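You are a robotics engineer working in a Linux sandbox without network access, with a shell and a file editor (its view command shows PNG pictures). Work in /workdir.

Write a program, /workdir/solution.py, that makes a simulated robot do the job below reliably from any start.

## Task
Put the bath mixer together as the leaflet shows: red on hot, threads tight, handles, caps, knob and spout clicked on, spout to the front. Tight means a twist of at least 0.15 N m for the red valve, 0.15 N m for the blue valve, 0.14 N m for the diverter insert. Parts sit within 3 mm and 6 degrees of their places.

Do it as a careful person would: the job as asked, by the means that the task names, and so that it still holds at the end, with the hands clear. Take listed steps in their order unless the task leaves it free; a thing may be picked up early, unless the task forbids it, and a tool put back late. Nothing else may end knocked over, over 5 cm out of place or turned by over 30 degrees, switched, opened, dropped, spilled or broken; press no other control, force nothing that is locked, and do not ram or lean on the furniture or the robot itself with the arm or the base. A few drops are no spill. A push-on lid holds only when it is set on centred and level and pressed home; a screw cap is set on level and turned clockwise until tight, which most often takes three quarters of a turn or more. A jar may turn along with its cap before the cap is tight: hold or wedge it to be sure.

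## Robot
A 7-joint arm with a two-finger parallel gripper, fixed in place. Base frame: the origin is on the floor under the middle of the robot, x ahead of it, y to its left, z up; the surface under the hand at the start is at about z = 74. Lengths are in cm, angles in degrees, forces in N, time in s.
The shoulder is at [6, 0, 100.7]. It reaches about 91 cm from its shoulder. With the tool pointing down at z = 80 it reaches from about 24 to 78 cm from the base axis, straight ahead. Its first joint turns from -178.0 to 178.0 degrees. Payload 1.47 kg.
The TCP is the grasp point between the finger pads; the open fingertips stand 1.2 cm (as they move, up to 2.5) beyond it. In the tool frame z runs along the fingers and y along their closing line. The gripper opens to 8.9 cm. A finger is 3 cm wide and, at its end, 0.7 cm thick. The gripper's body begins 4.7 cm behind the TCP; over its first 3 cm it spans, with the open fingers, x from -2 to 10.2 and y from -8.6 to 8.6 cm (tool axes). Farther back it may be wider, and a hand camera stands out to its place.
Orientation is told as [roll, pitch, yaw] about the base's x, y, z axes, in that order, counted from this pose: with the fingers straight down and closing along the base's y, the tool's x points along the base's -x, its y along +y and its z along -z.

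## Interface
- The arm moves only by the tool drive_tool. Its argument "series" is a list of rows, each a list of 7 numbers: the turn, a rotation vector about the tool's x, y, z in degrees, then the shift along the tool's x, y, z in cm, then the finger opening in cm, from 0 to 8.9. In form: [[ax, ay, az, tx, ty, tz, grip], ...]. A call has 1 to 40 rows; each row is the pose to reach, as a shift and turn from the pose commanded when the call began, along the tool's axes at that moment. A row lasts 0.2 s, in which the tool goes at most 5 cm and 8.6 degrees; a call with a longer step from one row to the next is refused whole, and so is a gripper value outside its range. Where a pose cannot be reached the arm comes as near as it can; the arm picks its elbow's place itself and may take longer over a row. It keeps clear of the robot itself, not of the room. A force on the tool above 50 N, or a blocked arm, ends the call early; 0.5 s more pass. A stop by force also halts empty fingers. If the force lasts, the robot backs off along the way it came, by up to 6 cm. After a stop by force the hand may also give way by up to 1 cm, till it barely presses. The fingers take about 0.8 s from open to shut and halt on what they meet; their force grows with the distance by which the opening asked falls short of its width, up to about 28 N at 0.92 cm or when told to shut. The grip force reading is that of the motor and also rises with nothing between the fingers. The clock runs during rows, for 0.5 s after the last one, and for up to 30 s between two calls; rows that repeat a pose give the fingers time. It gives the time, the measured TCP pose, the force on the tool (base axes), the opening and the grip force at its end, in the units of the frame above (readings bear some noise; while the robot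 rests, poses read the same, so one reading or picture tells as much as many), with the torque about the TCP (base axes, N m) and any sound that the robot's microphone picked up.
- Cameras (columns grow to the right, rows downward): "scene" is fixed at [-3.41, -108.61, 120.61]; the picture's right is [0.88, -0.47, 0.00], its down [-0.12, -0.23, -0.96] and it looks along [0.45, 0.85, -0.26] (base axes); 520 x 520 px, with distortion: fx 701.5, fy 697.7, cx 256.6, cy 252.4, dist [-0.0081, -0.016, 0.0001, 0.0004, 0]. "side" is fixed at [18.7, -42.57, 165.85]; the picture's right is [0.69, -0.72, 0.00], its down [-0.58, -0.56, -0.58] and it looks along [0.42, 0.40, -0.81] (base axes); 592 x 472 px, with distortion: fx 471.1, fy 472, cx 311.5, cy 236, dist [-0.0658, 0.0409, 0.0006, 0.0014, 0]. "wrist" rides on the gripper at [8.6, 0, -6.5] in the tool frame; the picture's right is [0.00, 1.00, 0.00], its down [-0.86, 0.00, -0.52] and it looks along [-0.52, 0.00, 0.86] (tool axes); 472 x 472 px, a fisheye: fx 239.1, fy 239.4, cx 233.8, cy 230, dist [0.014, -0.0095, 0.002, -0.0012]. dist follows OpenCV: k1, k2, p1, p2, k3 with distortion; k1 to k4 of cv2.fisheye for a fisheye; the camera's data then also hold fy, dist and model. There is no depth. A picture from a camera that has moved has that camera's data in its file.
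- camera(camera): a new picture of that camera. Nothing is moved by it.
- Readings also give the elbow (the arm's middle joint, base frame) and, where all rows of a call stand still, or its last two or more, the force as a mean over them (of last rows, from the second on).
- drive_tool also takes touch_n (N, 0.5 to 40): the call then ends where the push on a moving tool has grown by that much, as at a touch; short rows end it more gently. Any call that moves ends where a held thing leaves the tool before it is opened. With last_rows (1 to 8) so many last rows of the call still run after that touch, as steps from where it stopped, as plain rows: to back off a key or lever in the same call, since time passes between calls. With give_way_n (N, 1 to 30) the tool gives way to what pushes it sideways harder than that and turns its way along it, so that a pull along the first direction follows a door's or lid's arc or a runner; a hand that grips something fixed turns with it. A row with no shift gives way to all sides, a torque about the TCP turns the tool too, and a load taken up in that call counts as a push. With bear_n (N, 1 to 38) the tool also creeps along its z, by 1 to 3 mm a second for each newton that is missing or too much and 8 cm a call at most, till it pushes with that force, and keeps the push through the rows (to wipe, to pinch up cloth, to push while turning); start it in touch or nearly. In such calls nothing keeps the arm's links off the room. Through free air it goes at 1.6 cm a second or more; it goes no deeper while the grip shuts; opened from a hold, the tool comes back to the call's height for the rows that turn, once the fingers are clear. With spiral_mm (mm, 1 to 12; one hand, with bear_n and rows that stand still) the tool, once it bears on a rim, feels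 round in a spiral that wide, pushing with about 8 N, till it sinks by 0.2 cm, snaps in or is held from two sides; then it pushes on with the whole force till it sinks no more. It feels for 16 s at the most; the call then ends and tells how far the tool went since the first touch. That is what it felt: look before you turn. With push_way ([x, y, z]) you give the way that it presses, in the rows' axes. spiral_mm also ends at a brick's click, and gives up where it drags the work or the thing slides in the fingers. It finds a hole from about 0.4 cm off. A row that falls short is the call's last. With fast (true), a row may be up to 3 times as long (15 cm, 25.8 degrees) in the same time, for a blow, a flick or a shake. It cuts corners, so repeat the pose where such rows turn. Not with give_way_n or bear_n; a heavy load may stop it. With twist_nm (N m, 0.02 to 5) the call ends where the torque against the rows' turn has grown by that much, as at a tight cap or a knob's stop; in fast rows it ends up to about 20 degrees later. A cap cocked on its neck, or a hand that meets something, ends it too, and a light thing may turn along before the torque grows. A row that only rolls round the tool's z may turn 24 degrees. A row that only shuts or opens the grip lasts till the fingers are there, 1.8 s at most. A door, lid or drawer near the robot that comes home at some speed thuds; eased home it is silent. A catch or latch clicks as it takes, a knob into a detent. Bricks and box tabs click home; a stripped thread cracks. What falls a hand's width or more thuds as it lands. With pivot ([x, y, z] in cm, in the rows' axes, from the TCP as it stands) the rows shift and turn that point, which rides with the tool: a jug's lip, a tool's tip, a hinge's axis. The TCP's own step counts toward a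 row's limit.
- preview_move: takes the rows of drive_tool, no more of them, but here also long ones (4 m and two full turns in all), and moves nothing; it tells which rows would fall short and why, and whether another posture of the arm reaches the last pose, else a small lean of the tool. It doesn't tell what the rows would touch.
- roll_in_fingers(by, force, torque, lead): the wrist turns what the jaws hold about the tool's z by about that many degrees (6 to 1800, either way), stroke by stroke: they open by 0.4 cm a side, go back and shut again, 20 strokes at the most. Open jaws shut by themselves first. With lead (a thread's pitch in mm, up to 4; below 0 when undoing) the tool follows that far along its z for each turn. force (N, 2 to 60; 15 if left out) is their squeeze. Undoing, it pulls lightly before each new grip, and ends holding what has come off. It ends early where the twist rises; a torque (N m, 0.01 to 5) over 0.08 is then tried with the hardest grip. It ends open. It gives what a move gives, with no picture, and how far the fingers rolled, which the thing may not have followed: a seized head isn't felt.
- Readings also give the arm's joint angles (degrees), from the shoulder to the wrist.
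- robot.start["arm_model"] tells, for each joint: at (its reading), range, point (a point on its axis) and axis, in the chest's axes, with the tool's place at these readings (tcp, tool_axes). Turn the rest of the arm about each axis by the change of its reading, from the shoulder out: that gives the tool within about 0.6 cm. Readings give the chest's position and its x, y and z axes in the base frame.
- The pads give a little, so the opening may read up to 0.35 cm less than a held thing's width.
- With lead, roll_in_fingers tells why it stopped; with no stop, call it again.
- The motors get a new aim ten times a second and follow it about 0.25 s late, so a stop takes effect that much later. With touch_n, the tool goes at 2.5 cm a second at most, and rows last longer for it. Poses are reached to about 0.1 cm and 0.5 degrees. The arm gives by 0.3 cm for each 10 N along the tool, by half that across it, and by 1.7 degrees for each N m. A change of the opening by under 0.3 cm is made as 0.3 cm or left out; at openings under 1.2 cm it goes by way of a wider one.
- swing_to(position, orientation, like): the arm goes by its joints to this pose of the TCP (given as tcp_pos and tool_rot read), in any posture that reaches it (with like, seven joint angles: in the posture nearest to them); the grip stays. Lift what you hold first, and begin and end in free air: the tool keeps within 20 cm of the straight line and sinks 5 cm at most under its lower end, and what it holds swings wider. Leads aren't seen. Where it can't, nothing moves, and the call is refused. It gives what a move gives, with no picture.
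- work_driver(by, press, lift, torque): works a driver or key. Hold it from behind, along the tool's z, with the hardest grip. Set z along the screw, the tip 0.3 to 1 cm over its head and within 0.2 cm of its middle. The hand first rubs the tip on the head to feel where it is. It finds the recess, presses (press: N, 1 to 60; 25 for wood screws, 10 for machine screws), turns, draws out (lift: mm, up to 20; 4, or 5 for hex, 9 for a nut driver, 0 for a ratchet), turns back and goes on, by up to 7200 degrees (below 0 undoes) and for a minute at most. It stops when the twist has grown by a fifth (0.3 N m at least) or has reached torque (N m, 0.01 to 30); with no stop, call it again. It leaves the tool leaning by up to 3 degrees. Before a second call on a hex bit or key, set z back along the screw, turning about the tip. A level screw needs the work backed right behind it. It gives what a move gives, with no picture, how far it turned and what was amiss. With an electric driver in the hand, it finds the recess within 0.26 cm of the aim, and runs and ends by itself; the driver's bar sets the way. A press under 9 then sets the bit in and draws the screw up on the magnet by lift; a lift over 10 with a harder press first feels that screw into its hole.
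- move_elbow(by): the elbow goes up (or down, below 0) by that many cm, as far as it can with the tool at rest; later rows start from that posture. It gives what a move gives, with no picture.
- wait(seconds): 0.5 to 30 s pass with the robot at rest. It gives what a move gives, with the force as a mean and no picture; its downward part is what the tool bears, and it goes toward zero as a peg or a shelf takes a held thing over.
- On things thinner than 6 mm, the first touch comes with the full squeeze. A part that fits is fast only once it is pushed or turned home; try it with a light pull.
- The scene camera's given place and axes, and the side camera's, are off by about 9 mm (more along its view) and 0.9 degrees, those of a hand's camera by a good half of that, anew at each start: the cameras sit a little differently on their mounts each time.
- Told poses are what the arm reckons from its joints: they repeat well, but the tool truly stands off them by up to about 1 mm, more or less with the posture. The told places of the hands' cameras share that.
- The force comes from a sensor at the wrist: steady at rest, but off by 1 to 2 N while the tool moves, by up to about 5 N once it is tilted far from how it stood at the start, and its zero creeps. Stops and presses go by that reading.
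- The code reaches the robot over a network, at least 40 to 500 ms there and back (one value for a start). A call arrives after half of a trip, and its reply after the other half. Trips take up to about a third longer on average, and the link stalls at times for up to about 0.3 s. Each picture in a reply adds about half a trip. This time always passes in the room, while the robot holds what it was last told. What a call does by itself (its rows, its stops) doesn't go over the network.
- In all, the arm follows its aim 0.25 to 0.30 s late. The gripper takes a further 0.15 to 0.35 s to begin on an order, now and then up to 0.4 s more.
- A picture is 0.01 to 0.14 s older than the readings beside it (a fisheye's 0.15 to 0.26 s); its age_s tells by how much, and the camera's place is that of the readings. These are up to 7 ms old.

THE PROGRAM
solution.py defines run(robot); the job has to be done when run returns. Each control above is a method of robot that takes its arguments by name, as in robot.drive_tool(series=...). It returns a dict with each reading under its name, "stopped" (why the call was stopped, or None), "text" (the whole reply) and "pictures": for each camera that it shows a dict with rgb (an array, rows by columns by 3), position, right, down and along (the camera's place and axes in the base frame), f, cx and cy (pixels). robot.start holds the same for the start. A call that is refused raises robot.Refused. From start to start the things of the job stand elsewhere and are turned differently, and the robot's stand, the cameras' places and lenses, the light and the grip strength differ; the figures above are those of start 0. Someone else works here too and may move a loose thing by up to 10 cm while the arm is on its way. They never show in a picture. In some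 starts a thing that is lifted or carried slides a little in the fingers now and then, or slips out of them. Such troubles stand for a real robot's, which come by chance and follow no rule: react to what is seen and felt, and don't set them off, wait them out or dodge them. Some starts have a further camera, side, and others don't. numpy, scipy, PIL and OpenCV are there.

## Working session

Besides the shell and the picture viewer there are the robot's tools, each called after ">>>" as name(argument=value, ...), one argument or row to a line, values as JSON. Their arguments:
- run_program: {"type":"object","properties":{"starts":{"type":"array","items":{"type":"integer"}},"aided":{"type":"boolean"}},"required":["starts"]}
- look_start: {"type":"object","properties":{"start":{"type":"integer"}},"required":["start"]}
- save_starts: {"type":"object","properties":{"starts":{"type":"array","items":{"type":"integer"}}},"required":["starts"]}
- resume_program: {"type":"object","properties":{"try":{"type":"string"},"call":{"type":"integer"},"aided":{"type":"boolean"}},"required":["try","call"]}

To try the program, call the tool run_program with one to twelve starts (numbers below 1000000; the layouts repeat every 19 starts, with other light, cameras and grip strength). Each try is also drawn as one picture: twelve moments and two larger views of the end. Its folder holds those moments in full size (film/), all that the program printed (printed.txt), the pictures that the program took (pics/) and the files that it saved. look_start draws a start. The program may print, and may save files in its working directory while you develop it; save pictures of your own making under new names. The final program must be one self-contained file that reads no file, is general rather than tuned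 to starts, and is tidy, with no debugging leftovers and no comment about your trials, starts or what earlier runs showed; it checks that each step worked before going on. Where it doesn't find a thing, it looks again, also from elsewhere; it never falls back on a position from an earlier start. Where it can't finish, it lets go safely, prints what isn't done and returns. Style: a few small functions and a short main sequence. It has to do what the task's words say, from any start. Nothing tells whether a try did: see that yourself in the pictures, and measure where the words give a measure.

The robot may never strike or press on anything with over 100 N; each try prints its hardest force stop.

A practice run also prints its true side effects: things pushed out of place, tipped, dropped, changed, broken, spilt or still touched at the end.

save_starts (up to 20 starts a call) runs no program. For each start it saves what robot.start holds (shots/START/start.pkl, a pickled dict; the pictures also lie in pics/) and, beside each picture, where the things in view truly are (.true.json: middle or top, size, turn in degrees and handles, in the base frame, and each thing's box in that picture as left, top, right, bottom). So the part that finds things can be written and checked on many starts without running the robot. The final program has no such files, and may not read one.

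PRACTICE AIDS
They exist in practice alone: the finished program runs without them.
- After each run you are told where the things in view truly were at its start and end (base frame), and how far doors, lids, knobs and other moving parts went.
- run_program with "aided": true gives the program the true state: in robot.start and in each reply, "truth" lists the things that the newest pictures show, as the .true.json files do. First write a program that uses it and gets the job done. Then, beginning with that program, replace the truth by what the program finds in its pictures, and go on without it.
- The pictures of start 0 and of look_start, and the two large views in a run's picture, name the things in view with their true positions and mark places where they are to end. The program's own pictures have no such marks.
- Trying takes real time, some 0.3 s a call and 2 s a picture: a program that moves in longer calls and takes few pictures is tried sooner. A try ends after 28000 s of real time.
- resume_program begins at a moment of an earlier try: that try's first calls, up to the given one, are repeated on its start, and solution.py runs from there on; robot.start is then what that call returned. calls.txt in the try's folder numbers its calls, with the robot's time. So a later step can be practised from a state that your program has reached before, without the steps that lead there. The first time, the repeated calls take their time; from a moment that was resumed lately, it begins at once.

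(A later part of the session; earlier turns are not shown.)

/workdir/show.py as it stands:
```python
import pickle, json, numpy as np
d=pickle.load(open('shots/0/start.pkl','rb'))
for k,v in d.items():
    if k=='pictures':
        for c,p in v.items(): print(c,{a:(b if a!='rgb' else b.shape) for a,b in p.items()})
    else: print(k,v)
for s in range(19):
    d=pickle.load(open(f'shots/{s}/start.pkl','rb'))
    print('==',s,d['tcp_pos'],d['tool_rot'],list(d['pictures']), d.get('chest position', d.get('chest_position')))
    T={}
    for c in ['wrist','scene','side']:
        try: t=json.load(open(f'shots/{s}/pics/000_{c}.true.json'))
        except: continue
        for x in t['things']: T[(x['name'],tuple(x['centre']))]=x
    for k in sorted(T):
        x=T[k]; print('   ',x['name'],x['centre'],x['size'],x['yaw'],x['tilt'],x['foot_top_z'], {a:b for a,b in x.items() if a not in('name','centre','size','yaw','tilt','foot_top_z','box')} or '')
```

View /tmp/w1.png

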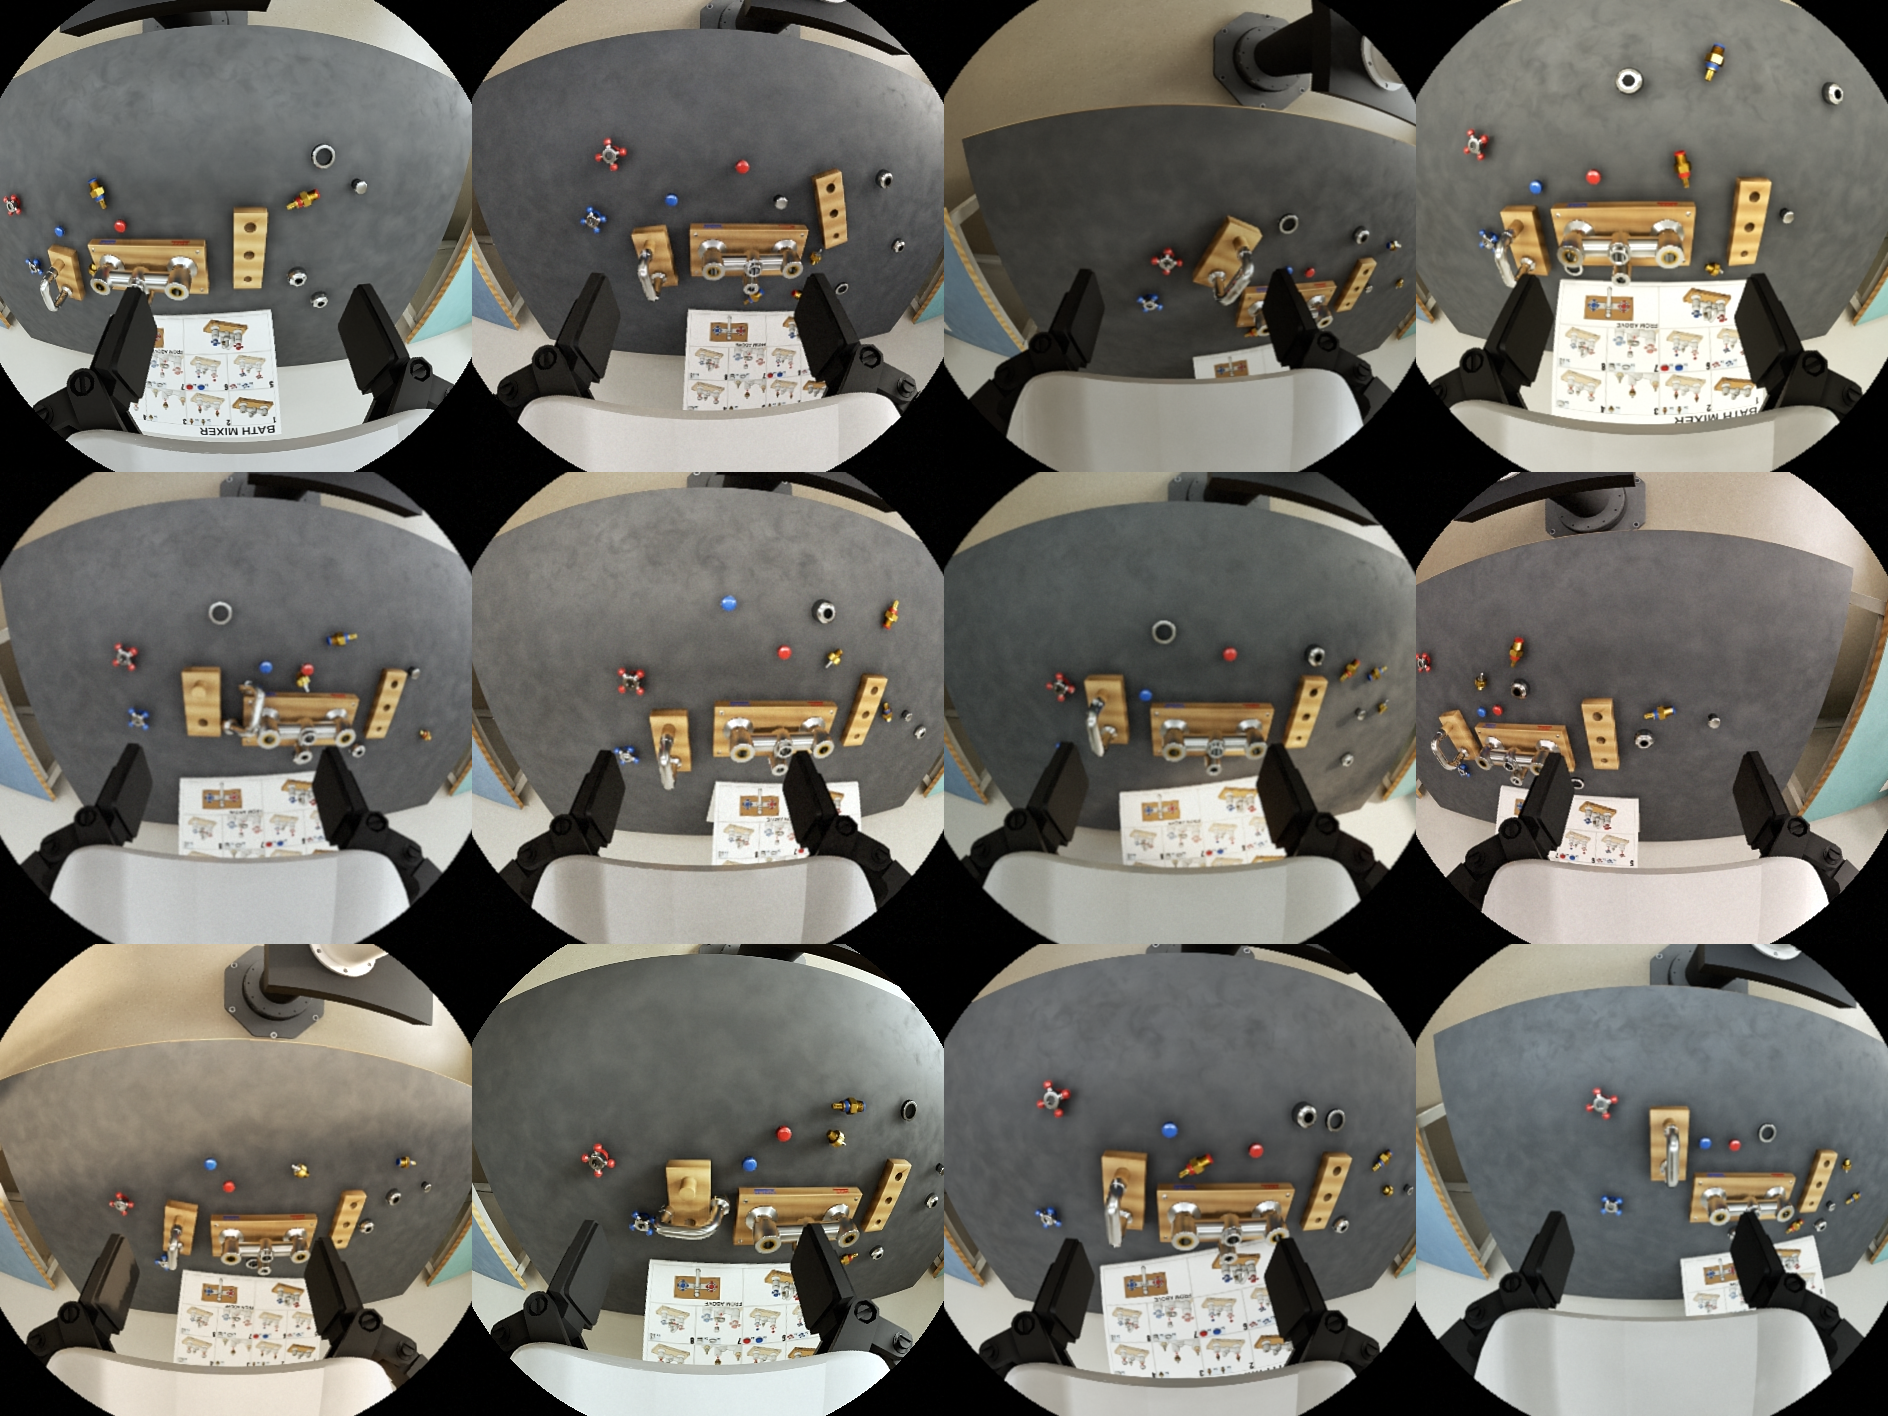

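View /tmp/w2.png

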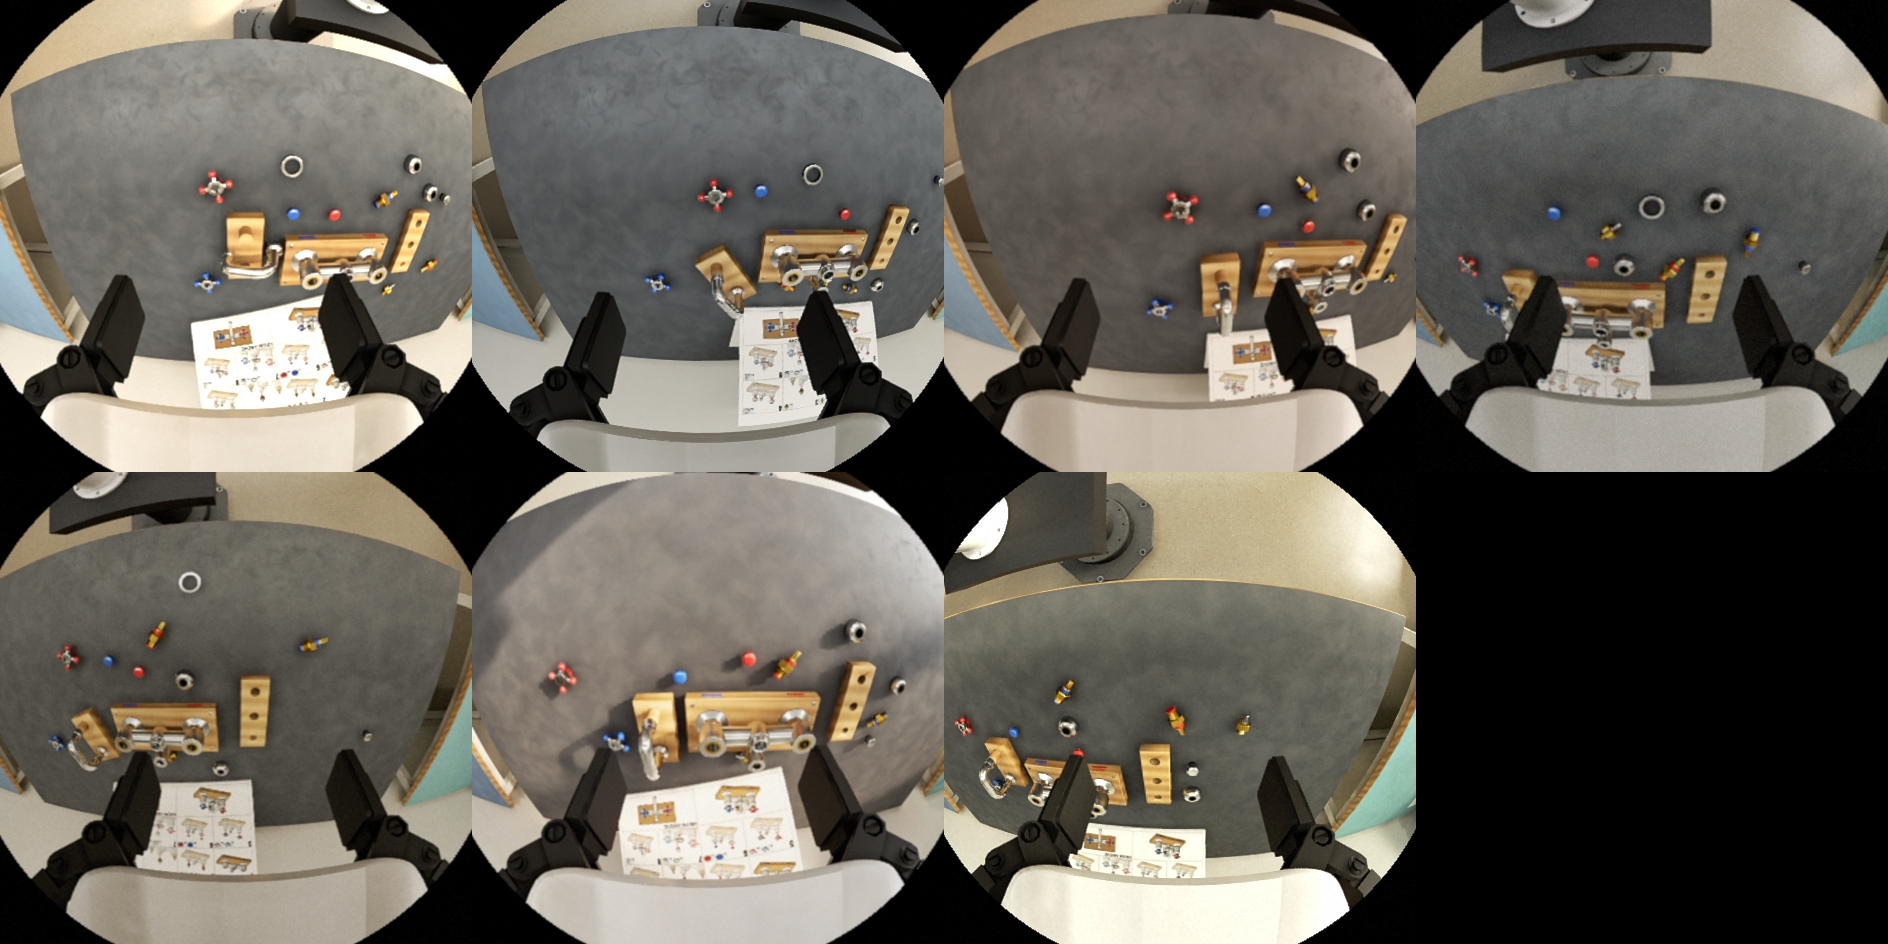

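```bash
cd /workdir; python3 show.py | grep -E "==|spout|valve|insert|leaflet|mixer|body" | grep -v ring | tail -n +1 | awk '{$1=$1};1' | sed 's/\[2.4, 2.8, 5.8\]//; s/\[2.5, 2.5, 4.1\]//; s/\[74.0, 76.4\]//; s/\[74.0, 76.5\]//;s/\[3.3, 11.3, 11.0\]//;s/\[5.6, 17.0, 2.4\]//;s/\[6.8, 14.4, 5.8\]//' | tr '\n' ';' | sed 's/==/\n==/g'; python3 show.py | grep -E "^    " | awk '{print $1,$2}' | sort | uniq -c
```

```text
== 0 [41.2, 16.7, 105.09] [0.0, 0.0, -0.1] ['scene', 'wrist', 'side'] [-0.0, -0.0, 100.69];blue valve [46.9, -7.7, 75.2]  -137.0 90 ;diverter insert [64.5, -14.6, 75.2]  154.0 90 ;red valve [48.6, 27.7, 75.2]  149.0 90 ;swan spout [66.1, -23.4, 80.5]  -103.0 0 [75.0, 86.0];valve holder [59.0, 19.0, 75.2]  -90.0 0 ;
== 1 [41.7, -20.09, 108.88] [0.0, 0.0, 0.0] ['scene', 'wrist', 'side'] [-0.0, -0.02, 100.69];blue valve [77.3, -8.0, 75.2]  168.0 90 ;diverter insert [64.7, 5.4, 75.2]  -19.0 90 ;red valve [77.7, 5.0, 75.2]  -90.0 90 ;spout holder [64.8, -30.4, 76.9]  -83.0 0 [74.0, 79.8];swan spout [64.6, -30.4, 80.5]  -83.0 0 [75.0, 86.0];valve holder [53.1, 5.9, 75.2]  -68.0 0 ;
== 2 [29.15, -36.9, 103.16] [0.0, -0.1, 0.0] ['scene', 'wrist', 'side'] [-0.01, -0.0, 100.7];blue valve [46.4, 17.7, 75.2]  -63.0 90 ;diverter insert [61.2, 31.7, 75.2]  -178.0 90 ;red valve [73.4, -17.0, 75.2]  158.0 90 ;spout holder [47.3, -28.5, 76.9]  -113.0 0 [74.0, 79.8];swan spout [47.2, -28.4, 80.5]  -113.0 0 [75.0, 86.0];
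== 3 [53.3, 3.23, 104.3] [0.0, 0.0, 0.0] ['scene', 'wrist', 'side'] [0.0, 0.0, 100.71];blue valve [39.8, 12.6, 75.2]  -166.0 90 ;diverter insert [76.0, 16.5, 75.2]  -115.0 90 ;leaflet [89.8, 5.3, 87.3] [42.0, 19.3, 26.5] -91.0 0 [74.0, 100.5];red valve [56.2, 8.8, 75.2]  -136.0 90 ;spout holder [69.3, -20.1, 76.9]  -92.0 0 [74.0, 79.8];swan spout [69.1, -20.1, 80.5]  -92.0 0 [75.0, 86.0];valve holder [65.7, 21.1, 75.2]  -87.0 0 ;
== 4 [43.84, -14.85, 108.32] [-0.1, 0.0, 0.1] ['scene', 'wrist', 'side'] [0.01, 0.0, 100.7];blue valve [44.9, 4.8, 75.2]  -44.0 90 ;diverter insert [54.0, -1.7, 75.4]  -172.0 63 [73.2, 77.6];red valve [68.4, 38.1, 75.2]  96.0 90 ;spout holder [59.0, -21.0, 76.9]  -90.0 0 [74.0, 79.8];swan spout [59.4, -13.2, 77.1]  -114.0 40 [69.8, 84.4];
== 5 [43.82, -14.77, 104.16] [0.3, -0.1, -0.3] ['scene', 'wrist', 'side'] [-0.0, -0.01, 100.71];blue valve [59.1, 26.6, 75.2]  65.0 90 ;diverter insert [47.7, 7.9, 75.2]  147.0 90 ;red valve [37.7, 19.3, 75.2]  14.0 90 ;spout holder [66.0, -21.2, 76.9]  -89.0 0 [74.0, 79.8];swan spout [65.8, -21.2, 80.5]  -89.0 0 [75.0, 86.0];
== 6 [41.53, -18.36, 106.77] [0.0, 0.0, 0.0] ['scene', 'wrist', 'side'] [0.01, 0.0, 100.71];blue valve [48.2, 27.1, 75.2]  -28.0 90 ;diverter insert [57.0, 34.3, 75.2]  -17.0 90 ;red valve [48.4, 17.8, 75.2]  177.0 90 ;spout holder [58.2, -31.4, 76.9]  -91.0 0 [74.0, 79.8];swan spout [58.0, -31.4, 80.5]  -91.0 0 [75.0, 86.0];
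== 7 [42.37, 24.22, 105.84] [0.0, 0.0, 0.0] ['scene', 'wrist', 'side'] [-0.01, 0.01, 100.68];blue valve [58.2, 25.8, 75.2]  136.0 90 ;diverter insert [50.4, -11.3, 75.2]  -30.0 90 ;red valve [45.2, -0.6, 75.2]  -178.0 90 ;swan spout [65.7, -26.0, 80.5]  -83.0 0 [75.0, 86.0];valve holder [64.0, 14.0, 75.2]  -90.0 0 ;
== 8 [36.51, -19.08, 108.72] [0.1, 0.1, 0.1] ['scene', 'wrist', 'side'] [-0.01, -0.01, 100.69];blue valve [47.5, 21.3, 75.2]  -62.0 90 ;diverter insert [49.9, -5.1, 75.2]  60.0 90 ;red valve [77.6, 6.2, 75.2]  42.0 90 ;swan spout [65.6, -30.5, 80.5]  -102.0 0 [75.0, 86.0];
== 9 [42.47, -18.41, 101.49] [0.0, 0.0, 0.1] ['scene', 'wrist', 'side'] [0.01, 0.0, 100.71];blue valve [41.4, 3.2, 75.2]  126.0 90 ;diverter insert [47.0, 2.5, 75.2]  -118.0 90 ;red valve [77.8, 16.8, 75.2]  -33.0 90 ;spout holder [59.0, -21.1, 76.9]  -90.0 0 [74.0, 79.8];swan spout [59.5, -20.6, 78.5]  6.0 15 [71.7, 85.3];
== 10 [43.89, -9.59, 102.12] [0.0, 0.0, 0.1] ['scene', 'wrist', 'side'] [0.02, 0.0, 100.69];blue valve [51.4, 32.2, 75.2]  171.0 90 ;diverter insert [59.0, 39.1, 75.2]  -108.0 90 ;leaflet [84.3, -5.2, 87.3] [42.0, 19.3, 26.5] -75.0 0 [74.0, 100.5];red valve [53.2, -6.9, 75.2]  154.0 90 ;spout holder [58.0, -18.6, 76.9]  -96.0 0 [74.0, 79.8];swan spout [57.9, -18.6, 80.5]  -96.0 0 [75.0, 86.0];valve holder [59.0, 19.0, 75.2]  -90.0 0 ;
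== 11 [40.76, -21.92, 109.05] [0.0, 0.0, 0.0] ['scene', 'wrist', 'side'] [0.01, 0.0, 100.71];blue valve [64.9, 37.2, 75.2]  152.0 90 ;diverter insert [54.2, 28.0, 75.2]  -154.0 90 ;red valve [73.5, 17.7, 75.2]  168.0 90 ;spout holder [50.1, -18.6, 76.9]  -89.0 0 [74.0, 79.8];swan spout [50.0, -18.6, 80.5]  -89.0 0 [75.0, 86.0];
== 12 [39.93, -23.4, 107.9] [0.0, 0.0, 0.0] ['scene', 'wrist', 'side'] [-0.01, -0.01, 100.69];blue valve [48.0, 7.9, 75.2]  -27.0 90 ;diverter insert [74.5, 19.3, 75.2]  -44.0 90 ;red valve [67.6, 31.9, 75.2]  153.0 90 ;spout holder [59.0, -21.0, 76.9]  -90.0 0 [74.0, 79.8];swan spout [59.3, -19.8, 78.6]  2.0 13 [71.9, 85.2];
== 13 [42.2, -19.03, 107.21] [0.0, 0.0, 0.1] ['scene', 'wrist', 'side'] [0.0, 0.01, 100.72];blue valve [74.4, 18.2, 75.2]  98.0 90 ;diverter insert [71.2, 9.1, 75.2]  -76.0 90 ;red valve [71.0, -1.1, 75.2]  71.0 90 ;spout holder [67.9, -14.7, 76.9]  -57.0 0 [74.0, 79.8];swan spout [67.7, -14.7, 80.5]  -57.0 0 [75.0, 86.0];
== 14 [42.84, -17.46, 101.61] [0.0, 0.0, 0.0] ['scene', 'wrist', 'side'] [0.0, 0.01, 100.71];blue valve [46.3, 2.8, 75.2]  79.0 90 ;diverter insert [68.9, 38.1, 75.2]  119.0 90 ;red valve [76.9, 13.4, 75.2]  -175.0 90 ;spout holder [66.7, -10.0, 76.9]  -85.0 0 [74.0, 79.8];swan spout [66.6, -10.0, 80.5]  -85.0 0 [75.0, 86.0];
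== 15 [33.49, 13.11, 101.57] [-0.1, 0.0, 0.0] ['scene', 'wrist', 'side'] [-0.0, -0.01, 100.69];blue valve [47.3, 31.0, 75.2]  -155.0 90 ;diverter insert [44.6, 6.8, 75.2]  -53.0 90 ;red valve [52.6, 17.3, 75.2]  -11.0 90 ;swan spout [61.6, -14.1, 80.5]  -90.0 0 [75.0, 86.0];valve holder [59.0, 24.0, 75.2]  -90.0 0 ;
== 16 [39.6, 25.46, 111.01] [0.1, -0.1, 0.1] ['scene', 'wrist', 'side'] [-0.01, 0.01, 100.71];blue valve [43.4, 40.0, 75.2]  -39.0 90 ;diverter insert [72.1, 8.5, 75.2]  122.0 90 ;red valve [41.4, 10.4, 75.2]  -7.0 90 ;swan spout [65.7, -10.5, 80.5]  -71.0 0 [75.0, 86.0];valve holder [59.0, 29.0, 75.2]  -90.0 0 ;
== 17 [45.35, -9.08, 104.03] [0.0, -0.1, 0.1] ['scene', 'wrist', 'side'] [-0.0, 0.0, 100.69];blue valve [63.5, 28.3, 75.2]  150.0 90 ;diverter insert [71.8, -1.5, 75.2]  75.0 90 ;red valve [51.2, 4.1, 75.2]  -9.0 90 ;spout holder [64.2, -18.5, 76.9]  -89.0 0 [74.0, 79.8];swan spout [64.0, -18.5, 80.5]  -89.0 0 [75.0, 86.0];valve holder [59.0, 19.0, 75.2]  -90.0 0 ;
== 18 [29.17, 33.54, 102.23] [0.0, 0.0, 0.0] ['scene', 'wrist', 'side'] [0.01, 0.01, 100.7];blue valve [38.4, 13.7, 75.2]  -16.0 90 ;diverter insert [44.9, 45.2, 75.2]  -11.0 90 ;red valve [44.4, 33.3, 75.2]  -127.0 90 ;swan spout [58.3, -9.7, 80.5]  -88.0 0 [75.0, 86.0];valve holder [59.0, 29.0, 75.2]  -90.0 0 ;     19 blue cross
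     19 blue index
     19 blue valve
     38 chrome shroud
     19 diverter insert
     19 diverter knob
      1 leaflet [84.3,
      1 leaflet [89.8,
     19 red cross
     19 red index
     19 red valve
     13 spout holder
     19 spout ring
     19 swan spout
      9 valve holder
```

```bash
mkdir -p /workdir/dev && cd /workdir/dev && cat > base.py <<'EOF'
import numpy as np, cv2, pickle, json, os
from scipy.spatial.transform import Rotation as Rot
R0 = np.diag([-1.0, 1.0, -1.0])
def rot_of(rpy): return Rot.from_euler('xyz', rpy, degrees=True).as_matrix() @ R0
def rpy_of(R): return Rot.from_matrix(R @ R0).as_euler('xyz', degrees=True)
def rv(v): return Rot.from_rotvec(np.array(v, float), degrees=True).as_matrix()
def rz(a): return rv([0, 0, a])
class Arm:
    def __init__(s, robot):
        s.r = robot; s.last = robot.start; s.sync(); s.g = 8.9 if robot.start['opening']>8.7 else robot.start['opening']; s.n = 0
    def sync(s):
        s.p = np.array(s.last['tcp_pos'], float); s.R = rot_of(s.last['tool_rot'])
    def say(s, tag=''):
        l = s.last
        print(tag, 't', l['time'], 'p', l['tcp_pos'], 'r', l['tool_rot'], 'F', l['ft_force'], 'T', l['torque'], 'o', l['opening'], 'gf', l['gripper_force'], 'stop', l['stopped'], l.get('sound',''))
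    def go(s, p=None, R=None, g=None, step=4.5, turn=8.0, hold=0, **kw):
        p = s.p if p is None else np.array(p, float); R = s.R if R is None else R
        if g is not None: s.g = g
        while True:
            d = s.R.T @ (p - s.p); w = Rot.from_matrix(s.R.T @ R).as_rotvec(degrees=True)
            n = max(1, int(np.ceil(np.linalg.norm(d) / step)), int(np.ceil(np.linalg.norm(w) / turn)))
            m = min(n, 40 - hold)
            rows = [[*(w * k / n), *(d * k / n), s.g] for k in range(1, m + 1)]
            rows += [rows[-1]] * hold
            s.last = s.r.drive_tool(series=[[float(x) for x in r] for r in rows], **kw)
            if s.last['stopped']:
                s.sync(); return s.last
            s.p = s.p + s.R @ (d * m / n); s.R = s.R @ rv(w * m / n)
            if m == n: return s.last
    def pic(s, cam='wrist', name=None):
        r = s.r.camera(camera=cam); s.last = r
        if name: pickle.dump(r, open(name + '.pkl', 'wb'))
        return r['pictures'][cam]
EOF
cat > e1.py <<'EOF'
def run(robot):
    a = Arm(robot)
    print(os.getcwd(), os.listdir('.'))
    print(robot.start.get('truth'))
    a.go([55,5,105], rot_of([0,-35,0])); a.say(); print(a.last['text']); print(a.last.keys(), list(a.last['pictures']))
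    a.pic()
    for z in (99,92):
      for y in (18,5,-8):
        a.go([76 if z>95 else 74,y,z], rot_of([0,-35,0])); a.say()
        a.pic()
    print(a.last['text'])
    a.go([55,5,105], rot_of([0,0,0])); a.say()
EOF
cat base.py e1.py > ../solution.py
```

```text
(no output)
```

>>> run_program(
  starts=[3],
  aided=true,
)

```text
start 3: the program ran to its end; ended at 18 s after 15 calls; force stops 0; side effects: none; picture: runs/002_start3/film.png
truly, at the start (base frame, cm): chrome shroud middle [40.3, 34.6, 75.1], turned -114.0 degrees; chrome shroud middle [42.9, 0.9, 75.1], turned 144.0 degrees; spout ring middle [76.0, -11.8, 74.5], turned -92.0 degrees; red valve middle [56.2, 8.8, 75.2], turned -136.0 degrees; blue valve middle [39.8, 12.6, 75.2], turned -166.0 degrees; red cross handle middle [49.4, -25.8, 75.3], turned -74.0 degrees; blue cross handle middle [69.1, -29.5, 75.3], turned -69.0 degrees; red index cap middle [57.2, -5.1, 74.8], turned -70.0 degrees; blue index cap middle [58.4, -15.5, 74.8], turned 84.0 degrees; diverter insert middle [76.0, 16.5, 75.2], turned -115.0 degrees; diverter knob middle [63.8, 29.0, 75.2], turned -79.0 degrees; swan spout middle [69.1, -20.1, 80.5], turned -92.0 degrees; valve holder middle [65.7, 21.1, 75.2], turned -87.0 degrees; spout holder middle [69.3, -20.1, 76.9], turned -92.0 degrees; leaflet middle [89.8, 5.3, 87.3], turned -91.0 degrees
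truly, at the end (base frame, cm): chrome shroud middle [40.3, 34.6, 75.1], turned -114.0 degrees; chrome shroud middle [42.9, 0.9, 75.1], turned 144.0 degrees; spout ring middle [76.0, -11.8, 74.5], turned -92.0 degrees; red valve middle [56.2, 8.8, 75.2], turned -136.0 degrees; blue valve middle [39.8, 12.6, 75.2], turned -166.0 degrees; red cross handle middle [49.4, -25.8, 75.3], turned -74.0 degrees; blue cross handle middle [69.1, -29.5, 75.3], turned -69.0 degrees; red index cap middle [57.2, -5.1, 74.8], turned -70.0 degrees; blue index cap middle [58.4, -15.5, 74.8], turned 84.0 degrees; diverter insert middle [76.0, 16.5, 75.2], turned -115.0 degrees; diverter knob middle [63.8, 29.0, 75.2], turned -79.0 degrees; swan spout middle [69.1, -20.1, 80.5], turned -92.0 degrees; valve holder middle [65.7, 21.1, 75.2], turned -87.0 degrees; leaflet middle [89.8, 5.3, 87.3], turned -91.0 degrees; spout holder middle [69.3, -20.1, 76.9], turned -92.0 degrees
 'centre': [58.4, -15.5, 74.8], 'size': [2.3, 2.3, 1.6], 'yaw': 84.0, 'tilt': 0, 'foot_top_z': [74.0, 75.6]}, {'name': 'diverter insert', 'centre': [76.0, 16.5, 75.2], 'size': [2.5, 2.5, 4.1], 'yaw': -115.0, 'tilt': 90, 'foot_top_z': [74.0, 76.5]}, {'name': 'diverter knob', 'centre': [63.8, 29.0, 75.2], 'size': [2.4, 2.4, 2.4], 'yaw': -79.0, 'tilt': 0, 'foot_top_z': [74.0, 76.4]}, {'name': 'swan spout', 'centre': [69.1, -20.1, 80.5], 'size': [3.3, 11.3, 11.0], 'yaw': -92.0, 'tilt': 0, 'foot_top_z': [75.0, 86.0]}, {'name': 'valve holder', 'centre': [65.7, 21.1, 75.2], 'size': [5.6, 17.0, 2.4], 'yaw': -87.0, 'tilt': 0, 'foot_top_z': [74.0, 76.4]}, {'name': 'spout holder', 'centre': [69.3, -20.1, 76.9], 'size': [6.8, 14.4, 5.8], 'yaw': -92.0, 'tilt': 0, 'foot_top_z': [74.0, 79.8]}, {'name': 'leaflet', 'centre': [89.8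, 5.3, 87.3], 'size': [42.0, 19.3, 26.5], 'yaw': -91.0, 'tilt': 0, 'foot_top_z': [74.0, 100.5]}]
 t 1.8 p [54.98, 4.92, 104.98] r [-0.1, -35.0, 0.2] F [0.5, -0.4, 0.0] T [0.04, 0.08, 0.02] o 8.88 gf 0.0 stop None 
time: 1.8
tcp_pos: [54.98, 4.92, 104.98]
tool_rot: [-0.1, -35.0, 0.2]
ft_force: [0.5, -0.4, 0.0]
torque: [0.04, 0.08, 0.02]
opening: 8.88
gripper_force: 0.0
joint angles: [-79.3, -65.8, 60.8, 131.2, 75.6, 66.6, 137.7]
elbow: [5.7, 26.1, 115.0]
joints allow a turn about the tool's z of: [40.0, -360.0]
chest position: [0.0, 0.0, 100.71]
chest axes: [[1.0, 0.0, 0.0], [0.0, 1.0, 0.0], [0.0, 0.0, 1.0]]
dict_keys(['stopped', 'text', 'time', 'tcp_pos', 'tool_rot', 'ft_force', 'torque', 'opening', 'gripper_force', 'joint angles', 'elbow', "joints allow a turn about the tool's z of", 'chest position', 'chest axes', 'truth', 'pictures']) []
 t 4.0 p [76.02, 17.99, 98.99] r [-0.2, -34.8, 0.2] F [0.4, -0.3, 0.2] T [0.03, 0.06, 0.02] o 8.88 gf 0.1 stop None 
 t 6.4 p [76.04, 5.08, 99.01] r [-0.1, -35.0, 0.2] F [0.3, -0.3, -0.2] T [0.03, 0.03, 0.02] o 8.88 gf 0.0 stop None 
 t 8.1 p [75.95, -7.99, 98.98] r [0.0, -35.0, -0.1] F [-0.1, -0.3, 0.1] T [0.03, 0.02, 0.01] o 8.88 gf 0.0 stop None 
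 t 11.1 p [74.02, 17.91, 92.04] r [0.0, -35.0, 0.0] F [0.4, -0.1, -0.1] T [0.01, 0.05, 0.0] o 8.88 gf 0.1 stop None 
 t 13.5 p [73.99, 5.07, 92.03] r [0.0, -34.9, 0.1] F [0.3, -0.2, 0.0] T [0.03, 0.04, 0.02] o 8.88 gf 0.0 stop None 
 t 15.2 p [74.0, -7.99, 92.04] r [0.0, -35.0, 0.0] F [0.2, 0.0, 0.0] T [0.0, 0.04, 0.0] o 8.88 gf 0.1 stop None 
taken
 t 17.5 p [54.97, 5.01, 105.01] r [-0.1, -0.2, -0.1] F [0.0, 0.1, -0.1] T [-0.01, 0.02, 0.0] o 8.88 gf 0.1 stop None
```

```bash
cd /workdir/runs/002_start3; ls . pics; head -c 400 printed.txt; cat calls.txt | cut -c1-150; python3 -c "
import cv2,glob,numpy as np
f=sorted(glob.glob('pics/*wrist.png'));print(f)
ims=[cv2.imread(x)[::-1,::-1] for x in f[-6:]]
cv2.imwrite('/tmp/a.png',np.vstack([np.hstack(ims[:3]),np.hstack(ims[3:])]))"
```

```text
.:
calls.txt
film
film.png
pics
printed.txt
solution.py

pics:
000_scene.json
000_scene.png
000_side.json
000_side.png
000_wrist.json
000_wrist.png
002_wrist.json
002_wrist.png
004_wrist.json
004_wrist.png
007_wrist.json
007_wrist.png
009_wrist.json
009_wrist.png
011_wrist.json
011_wrist.png
014_wrist.json
014_wrist.png
016_wrist.json
016_wrist.png
/workdir/runs/002_start3 ['.link', 'solution.py', 'printed.txt', 'pics']
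[{'name': 'chrome shroud', 'centre': [40.3, 34.6, 75.1], 'size': [4.1, 4.1, 2.2], 'yaw': -114.0, 'tilt': 0, 'foot_top_z': [74.0, 76.2]}, {'name': 'chrome shroud', 'centre': [42.9, 0.9, 75.1], 'size': [4.1, 4.1, 2.2], 'yaw': 144.0, 'tilt': 0, 'foot_top_z': [74.0, 76.2]}, {'name': 'spout ring', 'centre': [76.0, -11.8, 74.5], 's1 1.8 s drive_tool
2 2.0 s camera
3 4.0 s drive_tool
4 4.1 s camera
5 6.4 s drive_tool
6 6.5 s camera
7 8.1 s drive_tool
8 8.2 s camera
9 11.1 s drive_tool
10 11.3 s camera
11 13.5 s drive_tool
12 13.6 s camera
13 15.2 s drive_tool
14 15.3 s camera
15 17.5 s drive_tool
['pics/000_wrist.png', 'pics/002_wrist.png', 'pics/004_wrist.png', 'pics/007_wrist.png', 'pics/009_wrist.png', 'pics/011_wrist.png', 'pics/014_wrist.png', 'pics/016_wrist.png']
```

View /tmp/a.png

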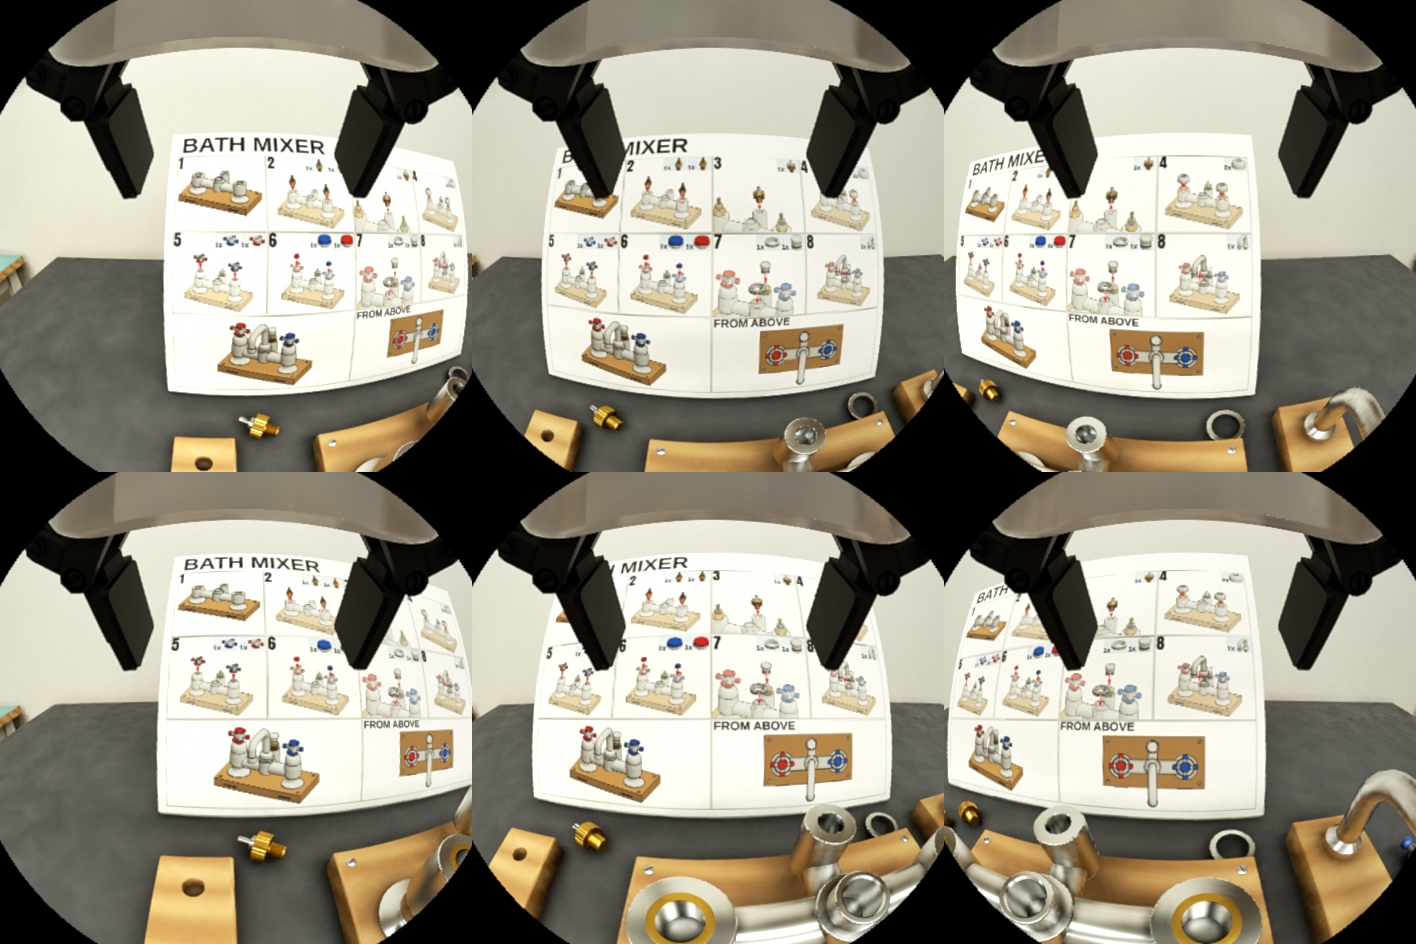

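```bash
cd /workdir/dev && cat > e2.py <<'EOF'
def run(robot):
    a = Arm(robot)
    a.go([60,5,105], rot_of([0,-20,0])); a.say()
    # leaflet: bottom x~80.5 z74, top x~91 z100.5
    for x,z,pt in ((84,96,-22),(81.5,89,-22),(79,84.5,-25)):
      for y in (20,10,0,-10) if z>88 else (15,):
        a.go([x,y,z], rot_of([0,pt,0]),touch_n=None) if False else a.go([x,y,z], rot_of([0,pt,0])); a.say()
        a.pic()
    a.go([70,15,100]); a.go([70,-5,100]); a.go([80,-5,88]); a.pic()
    a.go([55,5,105], rot_of([0,0,0])); a.say()
EOF
cat base.py e2.py > ../solution.py
cat > view.py <<'EOF'
import cv2, json, numpy as np
def load(path):
    c=json.load(open(path.replace('.png','.json'))); c['rgb']=cv2.imread(path)[:,:,::-1].copy(); return c
def project(c,P):
    P=np.asarray(P,float); d=P-np.array(c['position']); x=d@np.array(c['right']); y=d@np.array(c['down']); z=d@np.array(c['along'])
    k=c['dist']
    if c['model']=='fisheye':
        r=np.hypot(x,y)+1e-9; th=np.arctan2(r,z); t2=th*th; td=th*(1+t2*(k[0]+t2*(k[1]+t2*(k[2]+t2*k[3])))); u=x*td/r; v=y*td/r
    else:
        a=x/z;b=y/z;r2=a*a+b*b; s=1+r2*(k[0]+r2*(k[1]+r2*k[4])); u=a*s+2*k[2]*a*b+k[3]*(r2+2*a*a); v=b*s+k[2]*(r2+2*b*b)+2*k[3]*a*b
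    return np.stack([u*c['f']+c['cx'], v*c['fy']+c['cy']],-1)
def plane(c,o,eu,ev,w,h,res):
    u,v=np.meshgrid((np.arange(int(w*res))+.5)/res-w/2,(np.arange(int(h*res))+.5)/res-h/2)
    P=np.array(o)+u[...,None]*np.array(eu)+v[...,None]*np.array(ev)
    m=project(c,P).astype(np.float32)
    return cv2.remap(c['rgb'],m[...,0],m[...,1],cv2.INTER_CUBIC)
def look(c,target,size,px=400):
    t=np.array(target,float); d=t-np.array(c['position']); d/=np.linalg.norm(d)
    r=-np.array(c['right']) if c['model']=='fisheye' else np.array(c['right']); r=r-d*(r@d); r/=np.linalg.norm(r); dn=np.cross(d,r)
    return plane(c,t,r,dn,size,size,px/size+1e-9)
def save(name,ims,cols=None):
    cols=cols or len(ims); h=max(i.shape[0] for i in ims); w=max(i.shape[1] for i in ims)
    out=np.zeros((h*((len(ims)+cols-1)//cols),w*cols,3),np.uint8)
    for k,i in enumerate(ims):
        if i.ndim==2: i=np.dstack([i]*3)
        out[k//cols*h:k//cols*h+i.shape[0],k%cols*w:k%cols*w+i.shape[1]]=i
    cv2.imwrite(name,out[:,:,::-1])
EOF
```

```text
(no output)
```

>>> run_program(
  starts=[3],
)

```text
start 3: the program ran to its end; ended at 29 s after 24 calls; force stops 0; side effects: none; picture: runs/003_start3/film.png
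truly, at the start (base frame, cm): chrome shroud middle [40.3, 34.6, 75.1], turned -114.0 degrees; chrome shroud middle [42.9, 0.9, 75.1], turned 144.0 degrees; spout ring middle [76.0, -11.8, 74.5], turned -92.0 degrees; red valve middle [56.2, 8.8, 75.2], turned -136.0 degrees; blue valve middle [39.8, 12.6, 75.2], turned -166.0 degrees; red cross handle middle [49.4, -25.8, 75.3], turned -74.0 degrees; blue cross handle middle [69.1, -29.5, 75.3], turned -69.0 degrees; red index cap middle [57.2, -5.1, 74.8], turned -70.0 degrees; blue index cap middle [58.4, -15.5, 74.8], turned 84.0 degrees; diverter insert middle [76.0, 16.5, 75.2], turned -115.0 degrees; diverter knob middle [63.8, 29.0, 75.2], turned -79.0 degrees; swan spout middle [69.1, -20.1, 80.5], turned -92.0 degrees; valve holder middle [65.7, 21.1, 75.2], turned -87.0 degrees; spout holder middle [69.3, -20.1, 76.9], turned -92.0 degrees; leaflet middle [89.8, 5.3, 87.3], turned -91.0 degrees
truly, at the end (base frame, cm): chrome shroud middle [40.3, 34.6, 75.1], turned -114.0 degrees; chrome shroud middle [42.9, 0.9, 75.1], turned 144.0 degrees; spout ring middle [76.0, -11.8, 74.5], turned -92.0 degrees; red valve middle [56.2, 8.8, 75.2], turned -136.0 degrees; blue valve middle [39.8, 12.6, 75.2], turned -166.0 degrees; red cross handle middle [49.4, -25.8, 75.3], turned -74.0 degrees; blue cross handle middle [69.1, -29.5, 75.3], turned -69.0 degrees; red index cap middle [57.2, -5.1, 74.8], turned -70.0 degrees; blue index cap middle [58.4, -15.5, 74.8], turned 84.0 degrees; diverter insert middle [76.0, 16.5, 75.2], turned -115.0 degrees; diverter knob middle [63.8, 29.0, 75.2], turned -79.0 degrees; swan spout middle [69.1, -20.1, 80.5], turned -92.0 degrees; valve holder middle [65.7, 21.1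, 75.2], turned -87.0 degrees; spout holder middle [69.3, -20.1, 76.9], turned -92.0 degrees; leaflet middle [89.8, 5.3, 87.3], turned -91.0 degrees
 t 1.3 p [59.96, 4.94, 105.07] r [0.0, -19.8, 0.0] F [0.2, -0.3, -0.1] T [0.04, 0.04, 0.01] o 8.88 gf 0.0 stop None 
 t 3.8 p [81.14, 18.16, 97.02] r [0.1, -21.9, -0.1] F [0.0, 0.0, 0.2] T [0.0, 0.01, 0.0] o 8.88 gf 0.1 stop None 
 t 6.2 p [81.17, 8.27, 97.08] r [0.0, -21.9, 0.0] F [0.4, -0.2, 0.0] T [0.02, 0.06, 0.0] o 8.88 gf 0.1 stop None 
 t 7.8 p [81.2, -1.64, 97.05] r [0.2, -21.9, 0.1] F [-0.5, 0.5, -0.1] T [-0.07, -0.07, -0.03] o 8.88 gf 0.0 stop None 
 t 9.5 p [81.16, -11.77, 97.03] r [0.1, -21.9, -0.1] F [0.2, -0.3, 0.0] T [0.04, 0.04, 0.02] o 8.88 gf 0.0 stop None 
 t 12.7 p [78.68, 18.01, 90.13] r [0.0, -21.9, -0.1] F [0.7, -0.5, 0.1] T [0.06, 0.11, 0.02] o 8.88 gf 0.0 stop None 
 t 15.1 p [78.63, 8.26, 90.08] r [0.0, -21.9, 0.0] F [0.3, -0.2, 0.1] T [0.04, 0.06, 0.01] o 8.88 gf 0.1 stop None 
 t 16.8 p [78.72, -1.77, 90.03] r [0.1, -21.9, -0.1] F [0.1, -0.2, 0.0] T [0.03, 0.02, 0.01] o 8.88 gf 0.1 stop None 
 t 18.4 p [78.67, -11.75, 90.03] r [0.1, -21.9, -0.1] F [0.1, -0.1, 0.0] T [0.02, 0.03, 0.0] o 8.88 gf 0.0 stop None 
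 t 20.6 p [76.19, 13.15, 85.57] r [0.0, -24.7, -0.1] F [0.1, -0.4, -0.1] T [0.05, 0.02, 0.02] o 8.88 gf 0.1 stop None 
 t 29.1 p [52.25, 3.12, 106.07] r [-0.1, 0.1, 0.2] F [0.3, -0.1, -0.1] T [0.02, 0.05, 0.01] o 8.88 gf 0.1 stop None
```

```bash
cd /workdir/dev; python3 -c "
from view import *
import glob
f=sorted(glob.glob('../runs/003_start3/pics/*wrist.png'));print(f)
cs=[load(x) for x in f]
save('/tmp/a.png',[c['rgb'][::-1,::-1] for c in cs[1:]],4)
"
```

```text
['../runs/003_start3/pics/000_wrist.png', '../runs/003_start3/pics/003_wrist.png', '../runs/003_start3/pics/006_wrist.png', '../runs/003_start3/pics/008_wrist.png', '../runs/003_start3/pics/010_wrist.png', '../runs/003_start3/pics/013_wrist.png', '../runs/003_start3/pics/015_wrist.png', '../runs/003_start3/pics/017_wrist.png', '../runs/003_start3/pics/020_wrist.png', '../runs/003_start3/pics/022_wrist.png', '../runs/003_start3/pics/027_wrist.png']
```

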